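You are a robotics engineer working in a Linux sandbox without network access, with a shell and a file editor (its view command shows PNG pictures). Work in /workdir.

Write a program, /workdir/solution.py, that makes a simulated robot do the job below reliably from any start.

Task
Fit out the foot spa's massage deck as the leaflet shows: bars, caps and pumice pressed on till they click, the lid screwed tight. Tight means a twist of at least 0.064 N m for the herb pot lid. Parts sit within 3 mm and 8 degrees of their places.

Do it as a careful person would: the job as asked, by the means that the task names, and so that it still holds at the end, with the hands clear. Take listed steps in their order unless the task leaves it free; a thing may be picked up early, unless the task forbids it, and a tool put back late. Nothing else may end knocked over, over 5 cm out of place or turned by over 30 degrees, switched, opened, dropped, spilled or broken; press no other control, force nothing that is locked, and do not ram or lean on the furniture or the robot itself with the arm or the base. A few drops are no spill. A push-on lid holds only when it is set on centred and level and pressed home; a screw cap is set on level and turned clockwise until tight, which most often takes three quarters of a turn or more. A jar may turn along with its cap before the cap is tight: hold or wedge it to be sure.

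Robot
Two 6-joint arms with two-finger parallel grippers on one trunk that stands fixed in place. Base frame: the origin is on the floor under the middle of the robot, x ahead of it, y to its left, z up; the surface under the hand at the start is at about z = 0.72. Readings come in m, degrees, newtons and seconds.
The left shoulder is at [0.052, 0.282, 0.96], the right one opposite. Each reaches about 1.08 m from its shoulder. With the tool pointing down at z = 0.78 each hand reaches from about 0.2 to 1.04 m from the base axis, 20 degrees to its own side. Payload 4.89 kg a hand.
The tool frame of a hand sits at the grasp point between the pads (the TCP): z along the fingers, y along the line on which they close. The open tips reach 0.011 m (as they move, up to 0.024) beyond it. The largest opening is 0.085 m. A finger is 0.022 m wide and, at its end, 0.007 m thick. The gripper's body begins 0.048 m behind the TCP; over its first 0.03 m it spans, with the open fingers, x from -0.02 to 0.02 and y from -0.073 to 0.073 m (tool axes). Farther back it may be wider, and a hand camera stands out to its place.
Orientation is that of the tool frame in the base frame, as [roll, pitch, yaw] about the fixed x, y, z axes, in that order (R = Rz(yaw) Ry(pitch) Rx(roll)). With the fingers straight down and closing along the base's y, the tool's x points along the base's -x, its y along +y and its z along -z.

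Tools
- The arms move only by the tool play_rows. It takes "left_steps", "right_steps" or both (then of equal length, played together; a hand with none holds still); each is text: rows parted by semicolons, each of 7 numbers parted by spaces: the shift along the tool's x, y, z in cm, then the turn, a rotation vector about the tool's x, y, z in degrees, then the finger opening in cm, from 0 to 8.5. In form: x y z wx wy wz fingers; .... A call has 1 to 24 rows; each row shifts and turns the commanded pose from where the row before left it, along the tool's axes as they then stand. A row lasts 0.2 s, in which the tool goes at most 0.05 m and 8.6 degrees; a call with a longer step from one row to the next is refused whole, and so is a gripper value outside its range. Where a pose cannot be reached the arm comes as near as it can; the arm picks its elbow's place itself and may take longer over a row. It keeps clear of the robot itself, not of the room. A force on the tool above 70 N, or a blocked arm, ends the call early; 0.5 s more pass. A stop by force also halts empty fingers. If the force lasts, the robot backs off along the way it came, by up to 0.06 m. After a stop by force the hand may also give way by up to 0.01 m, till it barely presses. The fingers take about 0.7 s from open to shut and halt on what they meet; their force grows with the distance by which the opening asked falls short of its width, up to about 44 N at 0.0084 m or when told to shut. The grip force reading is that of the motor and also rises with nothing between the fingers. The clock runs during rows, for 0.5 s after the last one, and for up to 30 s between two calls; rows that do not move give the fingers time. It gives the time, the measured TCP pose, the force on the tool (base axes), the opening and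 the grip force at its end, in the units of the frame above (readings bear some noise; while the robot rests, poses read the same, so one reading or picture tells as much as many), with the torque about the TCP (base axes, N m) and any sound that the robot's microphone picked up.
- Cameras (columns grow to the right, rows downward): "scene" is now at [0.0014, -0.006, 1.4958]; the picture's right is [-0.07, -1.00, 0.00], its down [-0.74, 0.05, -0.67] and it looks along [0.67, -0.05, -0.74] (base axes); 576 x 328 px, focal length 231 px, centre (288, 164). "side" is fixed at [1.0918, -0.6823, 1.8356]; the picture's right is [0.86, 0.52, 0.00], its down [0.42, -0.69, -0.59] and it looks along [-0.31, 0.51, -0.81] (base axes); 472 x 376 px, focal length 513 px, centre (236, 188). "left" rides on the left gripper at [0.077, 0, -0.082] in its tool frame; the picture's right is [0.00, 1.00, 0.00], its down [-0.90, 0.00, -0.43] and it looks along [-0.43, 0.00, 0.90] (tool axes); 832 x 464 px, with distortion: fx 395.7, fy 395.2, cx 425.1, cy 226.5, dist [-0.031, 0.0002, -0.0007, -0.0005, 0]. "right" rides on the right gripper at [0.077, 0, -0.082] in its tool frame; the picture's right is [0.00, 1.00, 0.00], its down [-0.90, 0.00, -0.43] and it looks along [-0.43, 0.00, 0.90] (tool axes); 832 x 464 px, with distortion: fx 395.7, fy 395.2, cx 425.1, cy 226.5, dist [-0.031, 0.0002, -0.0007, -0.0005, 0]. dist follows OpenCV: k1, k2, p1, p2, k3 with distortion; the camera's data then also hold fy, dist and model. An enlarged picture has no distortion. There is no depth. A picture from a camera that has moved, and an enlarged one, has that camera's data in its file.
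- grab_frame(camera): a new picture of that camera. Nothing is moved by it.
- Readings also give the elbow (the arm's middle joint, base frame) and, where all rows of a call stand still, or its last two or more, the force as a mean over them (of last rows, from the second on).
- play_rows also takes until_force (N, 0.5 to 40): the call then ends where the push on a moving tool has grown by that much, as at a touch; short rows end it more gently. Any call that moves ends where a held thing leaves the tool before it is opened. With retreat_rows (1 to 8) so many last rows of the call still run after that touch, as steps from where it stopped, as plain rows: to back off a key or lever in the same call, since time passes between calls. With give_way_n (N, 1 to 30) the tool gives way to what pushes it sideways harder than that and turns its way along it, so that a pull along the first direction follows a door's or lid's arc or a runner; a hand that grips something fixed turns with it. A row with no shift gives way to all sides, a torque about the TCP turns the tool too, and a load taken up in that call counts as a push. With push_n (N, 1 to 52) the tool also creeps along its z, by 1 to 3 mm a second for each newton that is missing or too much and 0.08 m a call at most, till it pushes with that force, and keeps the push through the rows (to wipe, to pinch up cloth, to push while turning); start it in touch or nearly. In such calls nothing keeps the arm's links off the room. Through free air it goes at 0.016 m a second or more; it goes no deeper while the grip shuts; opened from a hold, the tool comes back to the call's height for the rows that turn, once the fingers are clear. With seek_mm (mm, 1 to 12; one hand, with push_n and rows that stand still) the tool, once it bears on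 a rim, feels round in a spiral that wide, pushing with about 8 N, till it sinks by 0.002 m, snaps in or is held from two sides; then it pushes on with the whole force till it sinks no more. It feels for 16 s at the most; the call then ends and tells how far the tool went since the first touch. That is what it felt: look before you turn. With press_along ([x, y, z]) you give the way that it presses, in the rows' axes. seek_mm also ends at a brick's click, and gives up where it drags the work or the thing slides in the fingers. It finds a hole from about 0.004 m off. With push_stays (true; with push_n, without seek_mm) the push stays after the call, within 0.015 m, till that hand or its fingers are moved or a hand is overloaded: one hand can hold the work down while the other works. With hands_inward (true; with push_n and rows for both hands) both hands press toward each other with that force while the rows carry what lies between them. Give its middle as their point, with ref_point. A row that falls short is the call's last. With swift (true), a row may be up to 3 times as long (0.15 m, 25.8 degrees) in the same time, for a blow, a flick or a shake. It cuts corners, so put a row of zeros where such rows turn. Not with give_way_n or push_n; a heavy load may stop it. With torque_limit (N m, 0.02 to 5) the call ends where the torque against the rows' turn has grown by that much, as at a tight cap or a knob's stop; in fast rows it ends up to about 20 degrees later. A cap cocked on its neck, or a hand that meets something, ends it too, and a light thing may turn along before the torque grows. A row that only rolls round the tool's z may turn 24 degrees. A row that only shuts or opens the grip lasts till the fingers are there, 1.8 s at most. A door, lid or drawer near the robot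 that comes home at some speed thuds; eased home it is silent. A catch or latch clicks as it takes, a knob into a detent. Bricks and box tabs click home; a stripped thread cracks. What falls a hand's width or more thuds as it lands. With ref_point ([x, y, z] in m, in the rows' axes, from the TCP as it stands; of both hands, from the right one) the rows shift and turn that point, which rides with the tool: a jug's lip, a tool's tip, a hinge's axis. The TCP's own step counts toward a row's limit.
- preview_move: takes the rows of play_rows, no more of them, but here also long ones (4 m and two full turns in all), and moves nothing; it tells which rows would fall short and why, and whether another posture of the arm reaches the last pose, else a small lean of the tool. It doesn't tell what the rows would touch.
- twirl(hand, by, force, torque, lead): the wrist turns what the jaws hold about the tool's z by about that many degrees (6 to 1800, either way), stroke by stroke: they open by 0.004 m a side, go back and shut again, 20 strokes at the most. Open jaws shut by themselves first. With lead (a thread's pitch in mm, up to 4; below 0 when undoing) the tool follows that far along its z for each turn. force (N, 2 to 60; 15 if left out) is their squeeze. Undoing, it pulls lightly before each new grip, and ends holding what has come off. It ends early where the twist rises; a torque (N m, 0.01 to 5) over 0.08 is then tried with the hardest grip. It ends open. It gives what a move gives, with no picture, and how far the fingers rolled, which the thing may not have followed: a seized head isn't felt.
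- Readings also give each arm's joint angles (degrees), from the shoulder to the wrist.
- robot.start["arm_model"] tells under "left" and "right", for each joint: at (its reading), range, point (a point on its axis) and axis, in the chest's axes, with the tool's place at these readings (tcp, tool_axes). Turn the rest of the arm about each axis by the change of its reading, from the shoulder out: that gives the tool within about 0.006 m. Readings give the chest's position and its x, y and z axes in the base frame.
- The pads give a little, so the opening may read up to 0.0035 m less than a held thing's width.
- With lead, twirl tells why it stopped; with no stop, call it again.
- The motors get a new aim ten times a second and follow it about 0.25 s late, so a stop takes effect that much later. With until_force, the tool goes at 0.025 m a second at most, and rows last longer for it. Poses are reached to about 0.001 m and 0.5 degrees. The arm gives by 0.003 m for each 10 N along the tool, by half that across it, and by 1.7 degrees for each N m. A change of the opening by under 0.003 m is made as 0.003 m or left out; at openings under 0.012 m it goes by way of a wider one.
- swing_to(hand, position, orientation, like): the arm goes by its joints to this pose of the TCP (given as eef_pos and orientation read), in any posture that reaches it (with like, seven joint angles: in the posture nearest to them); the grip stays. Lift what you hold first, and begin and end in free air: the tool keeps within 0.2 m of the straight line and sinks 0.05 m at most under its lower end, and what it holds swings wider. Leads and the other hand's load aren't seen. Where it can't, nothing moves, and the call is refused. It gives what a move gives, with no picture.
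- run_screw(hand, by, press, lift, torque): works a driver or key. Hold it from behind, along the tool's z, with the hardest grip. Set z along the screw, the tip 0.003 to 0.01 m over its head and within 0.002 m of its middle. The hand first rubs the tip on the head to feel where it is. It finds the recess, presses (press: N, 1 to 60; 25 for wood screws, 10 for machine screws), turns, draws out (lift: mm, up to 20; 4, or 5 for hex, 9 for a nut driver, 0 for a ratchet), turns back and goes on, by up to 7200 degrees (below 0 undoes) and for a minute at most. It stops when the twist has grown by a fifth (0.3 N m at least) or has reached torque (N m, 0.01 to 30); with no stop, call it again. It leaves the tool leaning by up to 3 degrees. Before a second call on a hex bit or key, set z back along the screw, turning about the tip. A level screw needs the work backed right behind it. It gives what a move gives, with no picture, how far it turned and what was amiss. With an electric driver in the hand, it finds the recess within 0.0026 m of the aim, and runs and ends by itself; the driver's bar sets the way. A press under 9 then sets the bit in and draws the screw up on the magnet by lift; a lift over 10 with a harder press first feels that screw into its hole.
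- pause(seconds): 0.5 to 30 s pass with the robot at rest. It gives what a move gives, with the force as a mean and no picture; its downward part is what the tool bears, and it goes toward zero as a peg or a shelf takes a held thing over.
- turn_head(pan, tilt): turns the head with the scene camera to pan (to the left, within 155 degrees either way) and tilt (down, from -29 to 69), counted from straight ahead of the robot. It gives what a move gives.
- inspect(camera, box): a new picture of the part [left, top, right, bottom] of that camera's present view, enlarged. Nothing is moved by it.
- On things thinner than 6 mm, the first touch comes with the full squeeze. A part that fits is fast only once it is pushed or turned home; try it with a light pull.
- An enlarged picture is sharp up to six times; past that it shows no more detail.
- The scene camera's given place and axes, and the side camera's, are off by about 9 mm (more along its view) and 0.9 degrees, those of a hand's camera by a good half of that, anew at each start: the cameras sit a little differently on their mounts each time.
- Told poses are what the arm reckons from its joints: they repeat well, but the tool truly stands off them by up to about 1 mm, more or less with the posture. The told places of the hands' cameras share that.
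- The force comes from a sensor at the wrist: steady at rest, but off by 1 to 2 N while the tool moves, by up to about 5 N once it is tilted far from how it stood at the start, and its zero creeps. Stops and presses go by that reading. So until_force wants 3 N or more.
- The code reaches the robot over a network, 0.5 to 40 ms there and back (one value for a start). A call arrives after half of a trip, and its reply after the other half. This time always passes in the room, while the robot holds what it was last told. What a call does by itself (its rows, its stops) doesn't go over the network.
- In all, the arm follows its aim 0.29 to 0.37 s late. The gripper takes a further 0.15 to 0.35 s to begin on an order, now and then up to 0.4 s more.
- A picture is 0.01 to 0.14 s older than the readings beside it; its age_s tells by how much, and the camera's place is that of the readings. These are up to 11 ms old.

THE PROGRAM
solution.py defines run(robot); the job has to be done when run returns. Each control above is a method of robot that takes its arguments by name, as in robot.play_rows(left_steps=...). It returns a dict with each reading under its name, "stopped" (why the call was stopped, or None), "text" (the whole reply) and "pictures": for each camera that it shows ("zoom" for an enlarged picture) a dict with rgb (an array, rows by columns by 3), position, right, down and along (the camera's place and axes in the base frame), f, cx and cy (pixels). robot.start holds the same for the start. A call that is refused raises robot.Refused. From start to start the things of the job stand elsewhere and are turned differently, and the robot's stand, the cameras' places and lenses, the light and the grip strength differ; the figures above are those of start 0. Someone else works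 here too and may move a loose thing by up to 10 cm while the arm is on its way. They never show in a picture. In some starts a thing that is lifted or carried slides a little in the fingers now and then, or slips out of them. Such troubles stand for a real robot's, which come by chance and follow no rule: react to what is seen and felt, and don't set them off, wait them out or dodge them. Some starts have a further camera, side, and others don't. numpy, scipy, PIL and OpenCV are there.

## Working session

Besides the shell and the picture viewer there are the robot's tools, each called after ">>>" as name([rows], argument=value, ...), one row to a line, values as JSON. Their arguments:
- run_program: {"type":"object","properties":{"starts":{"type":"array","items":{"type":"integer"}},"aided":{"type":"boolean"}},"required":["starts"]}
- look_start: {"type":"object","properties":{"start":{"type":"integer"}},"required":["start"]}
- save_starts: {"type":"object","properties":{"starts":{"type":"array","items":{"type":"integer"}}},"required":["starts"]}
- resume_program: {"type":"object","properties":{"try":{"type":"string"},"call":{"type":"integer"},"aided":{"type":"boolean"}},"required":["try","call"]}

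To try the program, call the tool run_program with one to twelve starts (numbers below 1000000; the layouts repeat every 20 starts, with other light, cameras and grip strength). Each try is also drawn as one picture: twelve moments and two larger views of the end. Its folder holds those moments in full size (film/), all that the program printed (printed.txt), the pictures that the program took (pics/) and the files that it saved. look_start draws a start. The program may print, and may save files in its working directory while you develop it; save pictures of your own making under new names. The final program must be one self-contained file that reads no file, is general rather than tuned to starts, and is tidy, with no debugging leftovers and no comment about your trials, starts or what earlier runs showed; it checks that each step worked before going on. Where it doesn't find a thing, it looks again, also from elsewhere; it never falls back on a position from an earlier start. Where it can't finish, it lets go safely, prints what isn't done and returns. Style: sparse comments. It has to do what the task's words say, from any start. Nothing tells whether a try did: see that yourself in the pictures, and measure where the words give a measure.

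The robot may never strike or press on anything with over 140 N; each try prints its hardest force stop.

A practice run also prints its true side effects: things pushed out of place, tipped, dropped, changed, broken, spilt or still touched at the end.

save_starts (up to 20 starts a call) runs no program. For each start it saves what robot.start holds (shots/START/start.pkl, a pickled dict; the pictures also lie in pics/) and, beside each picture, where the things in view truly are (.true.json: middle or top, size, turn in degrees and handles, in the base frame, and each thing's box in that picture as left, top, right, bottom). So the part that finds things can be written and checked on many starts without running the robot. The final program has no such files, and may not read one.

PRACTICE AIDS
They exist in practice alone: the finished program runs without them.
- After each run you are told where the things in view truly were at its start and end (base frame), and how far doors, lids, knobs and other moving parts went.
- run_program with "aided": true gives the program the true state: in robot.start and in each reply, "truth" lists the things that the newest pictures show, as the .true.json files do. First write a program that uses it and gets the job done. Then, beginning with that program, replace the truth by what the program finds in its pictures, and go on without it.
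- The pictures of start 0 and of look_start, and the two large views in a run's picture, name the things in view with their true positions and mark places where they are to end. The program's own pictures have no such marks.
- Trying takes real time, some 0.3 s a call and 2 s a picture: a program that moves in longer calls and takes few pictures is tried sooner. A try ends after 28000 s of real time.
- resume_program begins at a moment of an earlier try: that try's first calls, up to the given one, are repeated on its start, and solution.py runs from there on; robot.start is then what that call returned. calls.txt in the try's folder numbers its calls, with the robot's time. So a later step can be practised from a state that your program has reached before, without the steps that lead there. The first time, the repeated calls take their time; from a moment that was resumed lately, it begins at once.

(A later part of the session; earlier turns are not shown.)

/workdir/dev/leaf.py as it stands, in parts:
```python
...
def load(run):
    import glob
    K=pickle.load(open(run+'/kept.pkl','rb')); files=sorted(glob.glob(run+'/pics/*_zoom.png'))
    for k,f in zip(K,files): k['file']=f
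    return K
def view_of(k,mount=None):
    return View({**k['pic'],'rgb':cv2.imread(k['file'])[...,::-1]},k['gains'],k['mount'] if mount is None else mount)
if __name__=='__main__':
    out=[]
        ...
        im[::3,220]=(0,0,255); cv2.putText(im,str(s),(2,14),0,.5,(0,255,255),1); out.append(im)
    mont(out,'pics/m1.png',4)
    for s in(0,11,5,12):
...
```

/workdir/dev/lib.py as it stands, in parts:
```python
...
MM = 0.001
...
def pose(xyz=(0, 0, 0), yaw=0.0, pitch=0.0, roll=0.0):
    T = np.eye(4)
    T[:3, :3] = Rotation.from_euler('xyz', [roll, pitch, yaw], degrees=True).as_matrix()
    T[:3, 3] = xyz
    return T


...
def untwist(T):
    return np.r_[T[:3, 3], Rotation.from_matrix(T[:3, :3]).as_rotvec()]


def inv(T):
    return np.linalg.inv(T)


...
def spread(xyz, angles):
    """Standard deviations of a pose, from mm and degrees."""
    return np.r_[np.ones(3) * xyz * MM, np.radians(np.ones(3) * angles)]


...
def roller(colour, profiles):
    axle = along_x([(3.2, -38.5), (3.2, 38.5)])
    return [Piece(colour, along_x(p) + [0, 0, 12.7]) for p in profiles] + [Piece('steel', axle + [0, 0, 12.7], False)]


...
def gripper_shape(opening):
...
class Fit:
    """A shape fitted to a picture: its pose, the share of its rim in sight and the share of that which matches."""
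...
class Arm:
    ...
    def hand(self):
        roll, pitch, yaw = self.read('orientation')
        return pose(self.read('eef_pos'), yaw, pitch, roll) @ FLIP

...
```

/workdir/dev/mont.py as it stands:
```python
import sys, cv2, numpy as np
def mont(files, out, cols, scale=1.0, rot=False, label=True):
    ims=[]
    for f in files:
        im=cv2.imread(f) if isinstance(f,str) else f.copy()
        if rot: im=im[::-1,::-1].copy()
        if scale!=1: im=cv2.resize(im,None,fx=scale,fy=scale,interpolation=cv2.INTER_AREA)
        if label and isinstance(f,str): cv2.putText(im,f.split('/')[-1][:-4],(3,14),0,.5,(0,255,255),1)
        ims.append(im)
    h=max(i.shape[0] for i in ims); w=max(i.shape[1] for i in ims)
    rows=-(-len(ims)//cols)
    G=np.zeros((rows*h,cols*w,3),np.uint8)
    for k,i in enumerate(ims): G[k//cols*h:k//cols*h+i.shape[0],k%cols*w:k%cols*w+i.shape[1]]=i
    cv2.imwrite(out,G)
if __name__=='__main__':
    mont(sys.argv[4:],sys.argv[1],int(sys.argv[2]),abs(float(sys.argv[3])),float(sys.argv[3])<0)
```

View /workdir/runs/008_start0/film.png

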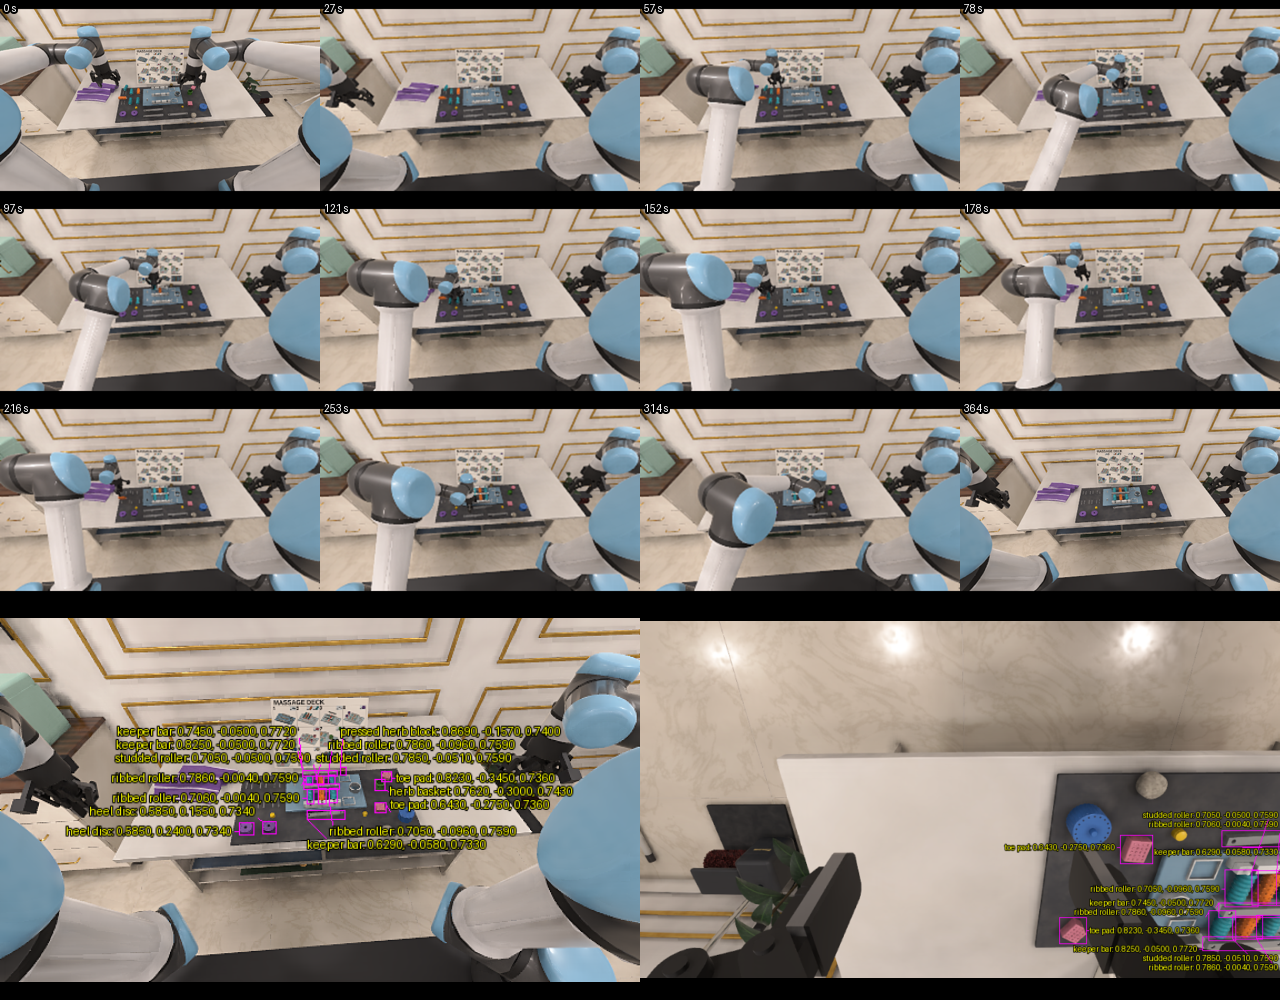

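```bash
cd /workdir && cut -c1-170 runs/008_start0/printed.txt | sed -n 121,150p; head -c 1500 runs/008_start0/calls.txt; cat > dev/show.py <<'E'
import sys; sys.path.insert(0,'dev')
from leaf import *
import glob
def show(run,ids,out='pics/m1.png',cols=2,scale=1.0,marks=True,crop=None):
    run=glob.glob(f'runs/{run}*')[0] if not run.startswith('runs') else run
    K=load(run); ims=[]
    for i in ids:
        k=K[i]; im=cv2.imread(k['file']); 
        if crop: im=im[crop[1]:crop[3],crop[0]:crop[2]]
        im=cv2.resize(im,None,fx=scale,fy=scale,interpolation=cv2.INTER_CUBIC if scale>1 else cv2.INTER_AREA)
        if marks:
            for uv,g in k.get('marks',[]):
                for u,o in zip(np.float32(uv),g):
                    u=(u-(crop[:2] if crop else 0)+.5)*scale-.5
                    if np.isfinite(u).all(): cv2.circle(im,(int(round(u[0])),int(round(u[1]))),0,(0,255,0) if o else (0,0,255),1 if scale<1.5 else 2)
        cv2.putText(im,'#%d'%i,(3,16),0,.6,(0,255,255),2); ims.append(im)
    mont(ims,out,cols); return K
if __name__=='__main__':
    import argparse
    p=argparse.ArgumentParser(); p.add_argument('run'); p.add_argument('ids',type=int,nargs='+'); p.add_argument('-c',type=int,default=2); p.add_argument('-s',type=float,default=1.0)
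    p.add_argument('-n',action='store_true'); p.add_argument('-v',action='store_true'); p.add_argument('-b',type=int,nargs=4); a=p.parse_args()
    K=show(a.run,a.ids,cols=a.c,scale=a.s,marks=not a.n,crop=a.b)
    if a.v:
        for i in a.ids: print(i,*K[i].get('notes',[]),sep='\n  ')
E
python3 dev/show.py 008 12 19 50 51 65 67 -s 0.9
```

```text
[  266 #54]   grip F[-0.2  0.1  0.6] T[-0.05  0.   -0.02] w16.0 g29
[  266 #55]   held m0.99 s0.76 r0.03 (22.5 -0.1 -27.6 | -0.0 -0.0 -0.0) free m0.99 s0.77 r0.02 (22.6 -0.1 -27.9 | 0.0 -0.0 -0.0)
[  272 #56]   held m0.84 s0.81 r0.22 (22.4 0.2 -27.6 | 0.0 0.0 0.1) free m0.81 s0.77 r0.04 (21.5 0.1 -25.4 | 0.0 0.0 0.0)
[  272 #56]   deck m0.48 s0.29 r0.06 (745.7 -49.7 730.0 | 0.0 -0.1 0.0) free m0.49 s0.29 r0.05 (745.7 -49.7 730.1 | 0.0 -0.1 0.0)
[  272 #56]   miss (0.1 -0.5 -1.7 | -0.0 -0.3 -0.2)
[  273 #57]   held m0.73 s0.85 r0.08 (22.4 0.0 -27.6 | 0.0 -0.0 0.1) free m0.76 s0.83 r0.03 (19.8 0.3 -21.2 | -0.0 0.6 0.0)
[  273 #57]   deck m0.52 s0.31 r0.06 (745.6 -49.6 730.0 | 0.0 -0.1 0.0) free m0.52 s0.31 r0.06 (745.6 -49.6 730.1 | 0.0 -0.1 0.1)
[  273 #57]   miss (-0.0 0.7 0.1 | -0.0 0.2 -0.1)
[  275 #58]   held m0.85 s0.81 r0.20 (22.4 0.1 -27.6 | 0.0 0.0 0.1) free m0.82 s0.78 r0.04 (21.3 0.1 -25.4 | 0.0 0.5 0.0)
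[  275 #58]   deck m0.47 s0.28 r0.06 (745.8 -49.5 730.0 | 0.0 -0.1 0.0) free m0.47 s0.28 r0.05 (745.7 -49.5 729.8 | 0.0 -0.1 0.0)
[  275 #58]   miss (-0.2 -0.4 -0.6 | -0.0 0.2 -0.2)
[  277 #59]   held m0.74 s0.84 r0.12 (22.5 0.0 -27.6 | 0.0 0.0 0.0) free m0.79 s0.80 r0.04 (21.8 0.3 -21.9 | -0.0 -2.9 0.2)
[  277 #59]   deck m0.50 s0.29 r0.06 (745.7 -49.5 730.0 | 0.0 -0.1 0.0) free m0.50 s0.29 r0.06 (745.8 -49.5 730.1 | 0.0 -0.1 0.1)
[  277 #59]   miss (-0.1 -0.1 0.3 | -0.0 -0.2 0.5)
[  282 #59]    ~ stopped in row 13 (left hand): touch
[  282 #59]   gap 0.8 F[0.1 0.  1.8] T[-0.05  0.04 -0.01] w16.0 g30
[  283 #59]   pushed 0.5 F[ 0.5  0.5 11.1] T[-0.08  0.08 -0.01] w16.0 g30
[  287 #59] off aim [ 0.8261 -0.0267  0.8468] [ 0.8255 -0.0268  0.8405]
[  288 #59] off aim [ 0.8261 -0.0267  0.8468] [ 0.8255 -0.0268  0.8405]
[  290 #59] off aim [ 0.8257 -0.0495  0.8161] [ 0.8242 -0.0493  0.8094]
[  292 #59]    ~ stopped in row 8 (left hand): touch
[  292 #59]   tips touch 1.3 F[-0.1 -0.2  0.7] T[-0.01 -0.02  0.02] w0.0 g35
[  294 #59]   press 15 0.9 F[-1.3  1.  14.9] T[0.05 0.07 0.01] w0.0 g34
[  296 #59]    ~ heard: snap
[  296 #59]   press 30 -0.0 F[-8.6  4.2 31.3] T[ 0.13  0.15 -0.01] w0.0 g34
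[  298 #59]   press 50 -0.1 F[-13.4   5.   49.7] T[0.18 0.34 0.  ] w0.0 g34
[  299 #59] off aim [ 0.8248 -0.0494  0.832 ] [ 0.8252 -0.0495  0.8022]
[  301 #59] off aim [ 0.8257 -0.0495  0.8787] [ 0.8264 -0.0495  0.8493]
[  301 #60]   deck m0.53 s0.46 r0.11 (746.0 -49.7 730.1 | 0.0 -0.1 0.0) free m0.55 s0.45 r0.08 (746.0 -49.5 730.3 | 0.0 -0.1 -0.0)
[  301 #60]   seated m0.94 s1.00 r0.04 (0.9 0.2 0.1 | -0.0 0.7 0.0)
1 3.3 s play_rows
2 5.3 s play_rows
3 5.3 s inspect
4 9.8 s play_rows
5 9.8 s inspect
6 13.8 s play_rows
7 13.8 s inspect
8 17.8 s play_rows
9 17.8 s inspect
10 27.1 s play_rows
11 31.4 s play_rows
12 31.4 s inspect
13 35.7 s play_rows
14 35.7 s inspect
15 39.8 s play_rows
16 39.8 s inspect
17 43.8 s play_rows
18 43.8 s inspect
19 52.1 s play_rows
20 52.1 s inspect
21 53.8 s play_rows
22 55.2 s play_rows
23 55.2 s inspect
24 57.2 s play_rows
25 60.8 s play_rows
26 60.8 s inspect
27 63.1 s play_rows
28 63.1 s inspect
29 64.4 s play_rows
30 67.0 s play_rows
31 68.4 s play_rows
32 68.4 s inspect
33 70.1 s play_rows
34 70.1 s inspect
35 71.8 s play_rows
36 71.8 s inspect
37 77.6 s play_rows
38 79.2 s play_rows
39 80.8 s play_rows
40 82.4 s play_rows
41 82.4 s inspect
42 85.8 s play_rows
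43 85.8 s inspect
44 87.9 s play_rows
45 91.5 s play_rows
46 91.5 s inspect
47 93.2 s play_rows
48 93.2 s inspect
49 94.4 s play_rows
50 97.0 s play_rows
51 98.5 s play_rows
52 98.5 s inspect
53 100.1 s play_rows
54 100.1 s inspect
55 106.0 s play_rows
56 107.4 s play_rows
57 109.0 s play_rows
58 110.6 s play_rows
59 110.6 s inspect
60 113.4 s play_rows
61 113.4 s inspect
62 115.4 s play_rows
63 119.0 s play_rows
64 119.0 s inspect
65 121.3 s play_rows
66 121.3 s inspect
67 122.6 s play_rows
68 125.6 s play_rows
69 127.0 s play_rows
70 127.0 s inspect
71 128.8 s play_rows
72 128.8 s inspect
73 134.6 s play_rows
74 136.2 s play_rows
75 137.8 s play_rows
76 140.0 s play_rows
77 140.0 s inspect
78 14
```

View /workdir/pics/m1.png

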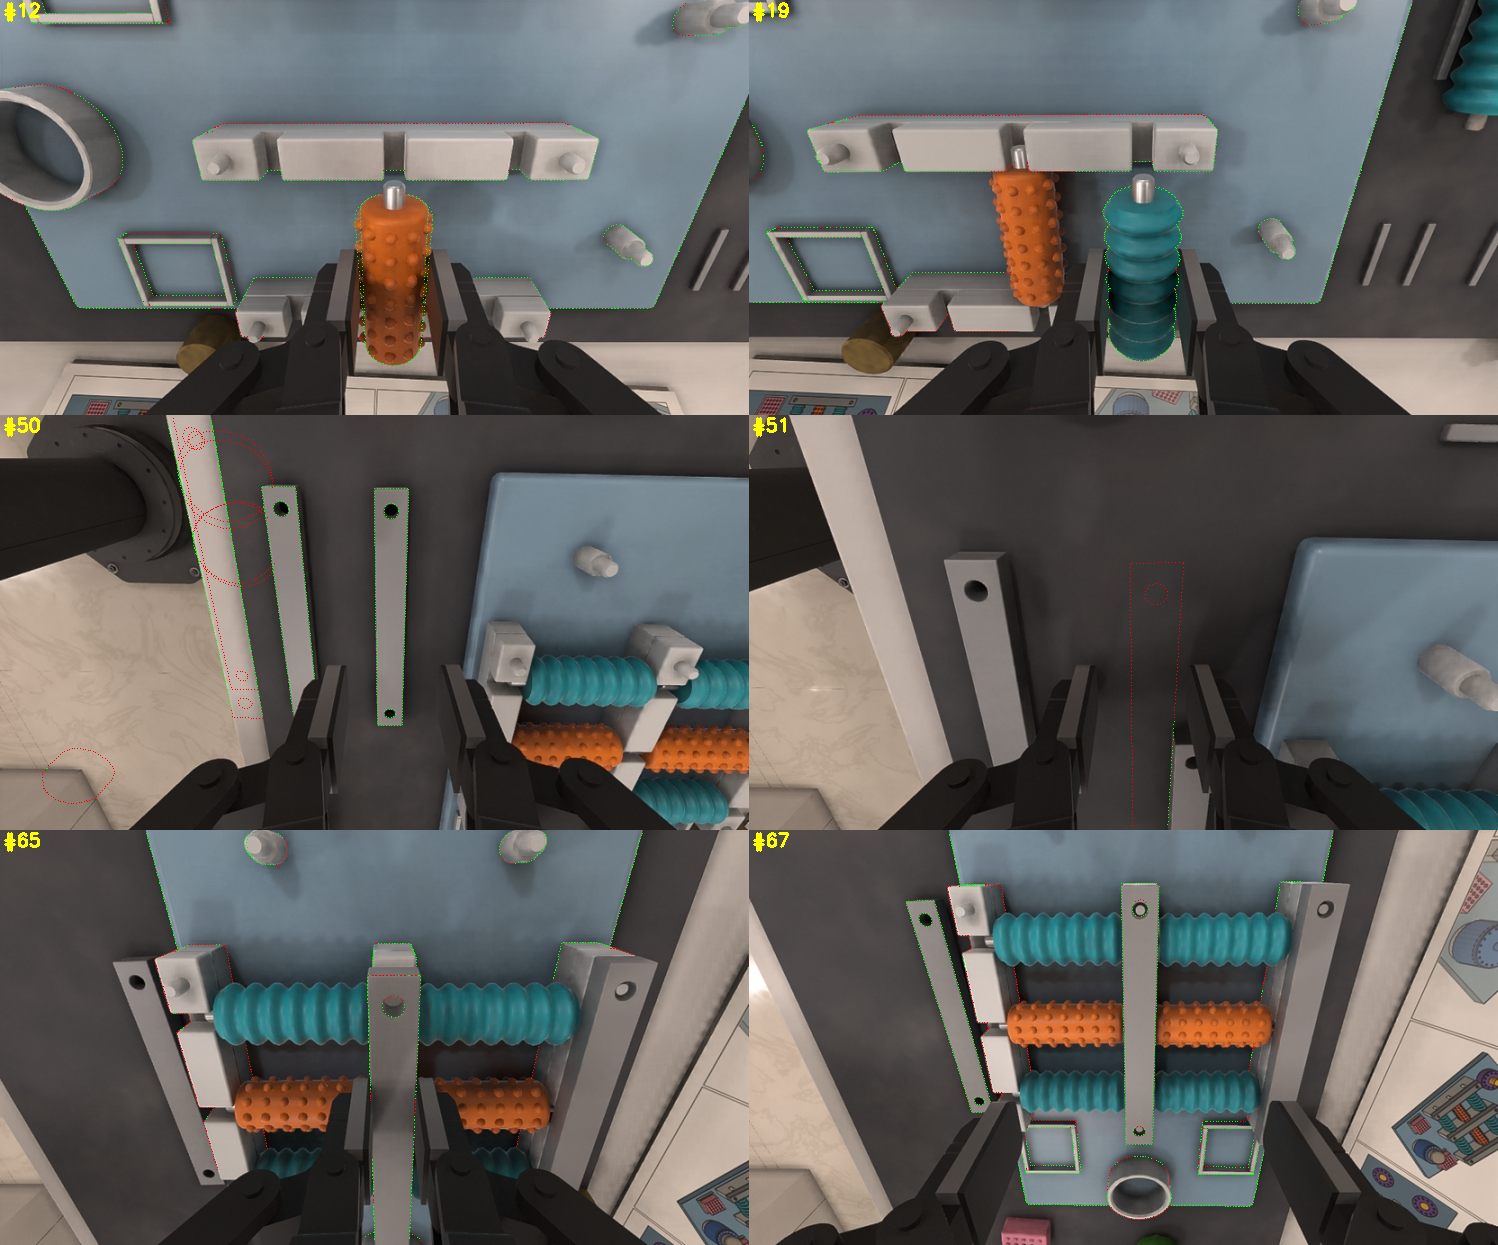

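```bash
cd /workdir && cat > dev/t_stud.py <<'E'
import sys; sys.path.insert(0,'dev')
from leaf import *
import lib
K=load('runs/008_start0')
for r,x in ((11.1,24),(11.7,26),(12.0,26),(12.3,26),(12.6,26)):
    shape=roller('orange',[[(10.1,-31),(11.1,-30),(r,-x),(r,x),(11.1,30),(10.1,31)]])
    o=[]
    for i,z in ((11,-29.7),(12,-29.7),(13,-29.7),(46,-31.3),(47,-31.3),(48,-31.3)):
        v=view_of(K[i]); oth=[(gripper_shape(K[i]['width']),v.hand)]
        f=Fit(v,shape,v.hand@pose((0,0,z*MM)),spread([3,1,.05],[.1,.1,1]),oth,3*MM,1.3*MM)
        g=Fit(v,shape,f.pose,spread([5,1,5],[1,8,1]),oth,3*MM,1.3*MM)
        d=untwist(inv(f.pose)@g.pose)/spread(1,1)
        o.append('x%.1f m%.2f d(%.1f %.1f %.1f)'%((inv(v.hand)@f.pose)[0,3]/MM,f.match,d[0],d[2],d[4]))
    print(r,*o,sep=' | ')
E
python3 dev/t_stud.py; python3 dev/show.py 008 11 46 -s 2.5 -n -b 300 150 560 440
```

```text
11.1 | x1.0 m0.67 d(-6.6 7.7 9.3) | x0.8 m0.78 d(-5.2 6.0 7.9) | x0.8 m0.80 d(-5.3 6.1 8.0) | x0.3 m0.67 d(-7.1 8.4 10.2) | x0.2 m0.62 d(-3.5 5.2 4.1) | x0.2 m0.61 d(-4.0 6.0 4.9)
11.7 | x1.0 m0.75 d(-4.3 4.9 6.3) | x0.9 m0.90 d(-4.4 5.0 6.8) | x0.9 m0.90 d(-4.3 4.9 6.7) | x0.3 m0.76 d(-4.9 5.7 7.2) | x0.3 m0.67 d(-2.7 4.0 3.0) | x0.3 m0.72 d(-4.6 6.7 5.4)
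12.0 | x1.0 m0.80 d(-3.2 3.7 4.8) | x0.8 m0.87 d(-2.9 3.3 4.8) | x0.8 m0.88 d(-2.8 3.2 4.6) | x0.3 m0.81 d(-4.0 4.6 6.0) | x0.3 m0.75 d(-3.1 4.3 3.8) | x0.4 m0.80 d(-3.6 4.8 4.6)
12.3 | x1.0 m0.81 d(-1.9 2.2 3.0) | x0.8 m0.90 d(-1.5 1.7 2.8) | x0.8 m0.89 d(-1.4 1.6 2.7) | x0.3 m0.81 d(-2.1 2.4 3.3) | x0.2 m0.74 d(-1.6 2.2 2.1) | x0.3 m0.81 d(-2.1 2.7 2.9)
12.6 | x1.0 m0.79 d(-0.4 0.4 0.7) | x0.8 m0.87 d(0.0 -0.0 0.6) | x0.8 m0.88 d(0.1 -0.1 0.5) | x0.3 m0.81 d(-1.1 1.3 1.8) | x0.2 m0.74 d(-1.0 1.3 1.4) | x0.3 m0.73 d(-0.6 0.9 0.7)
```

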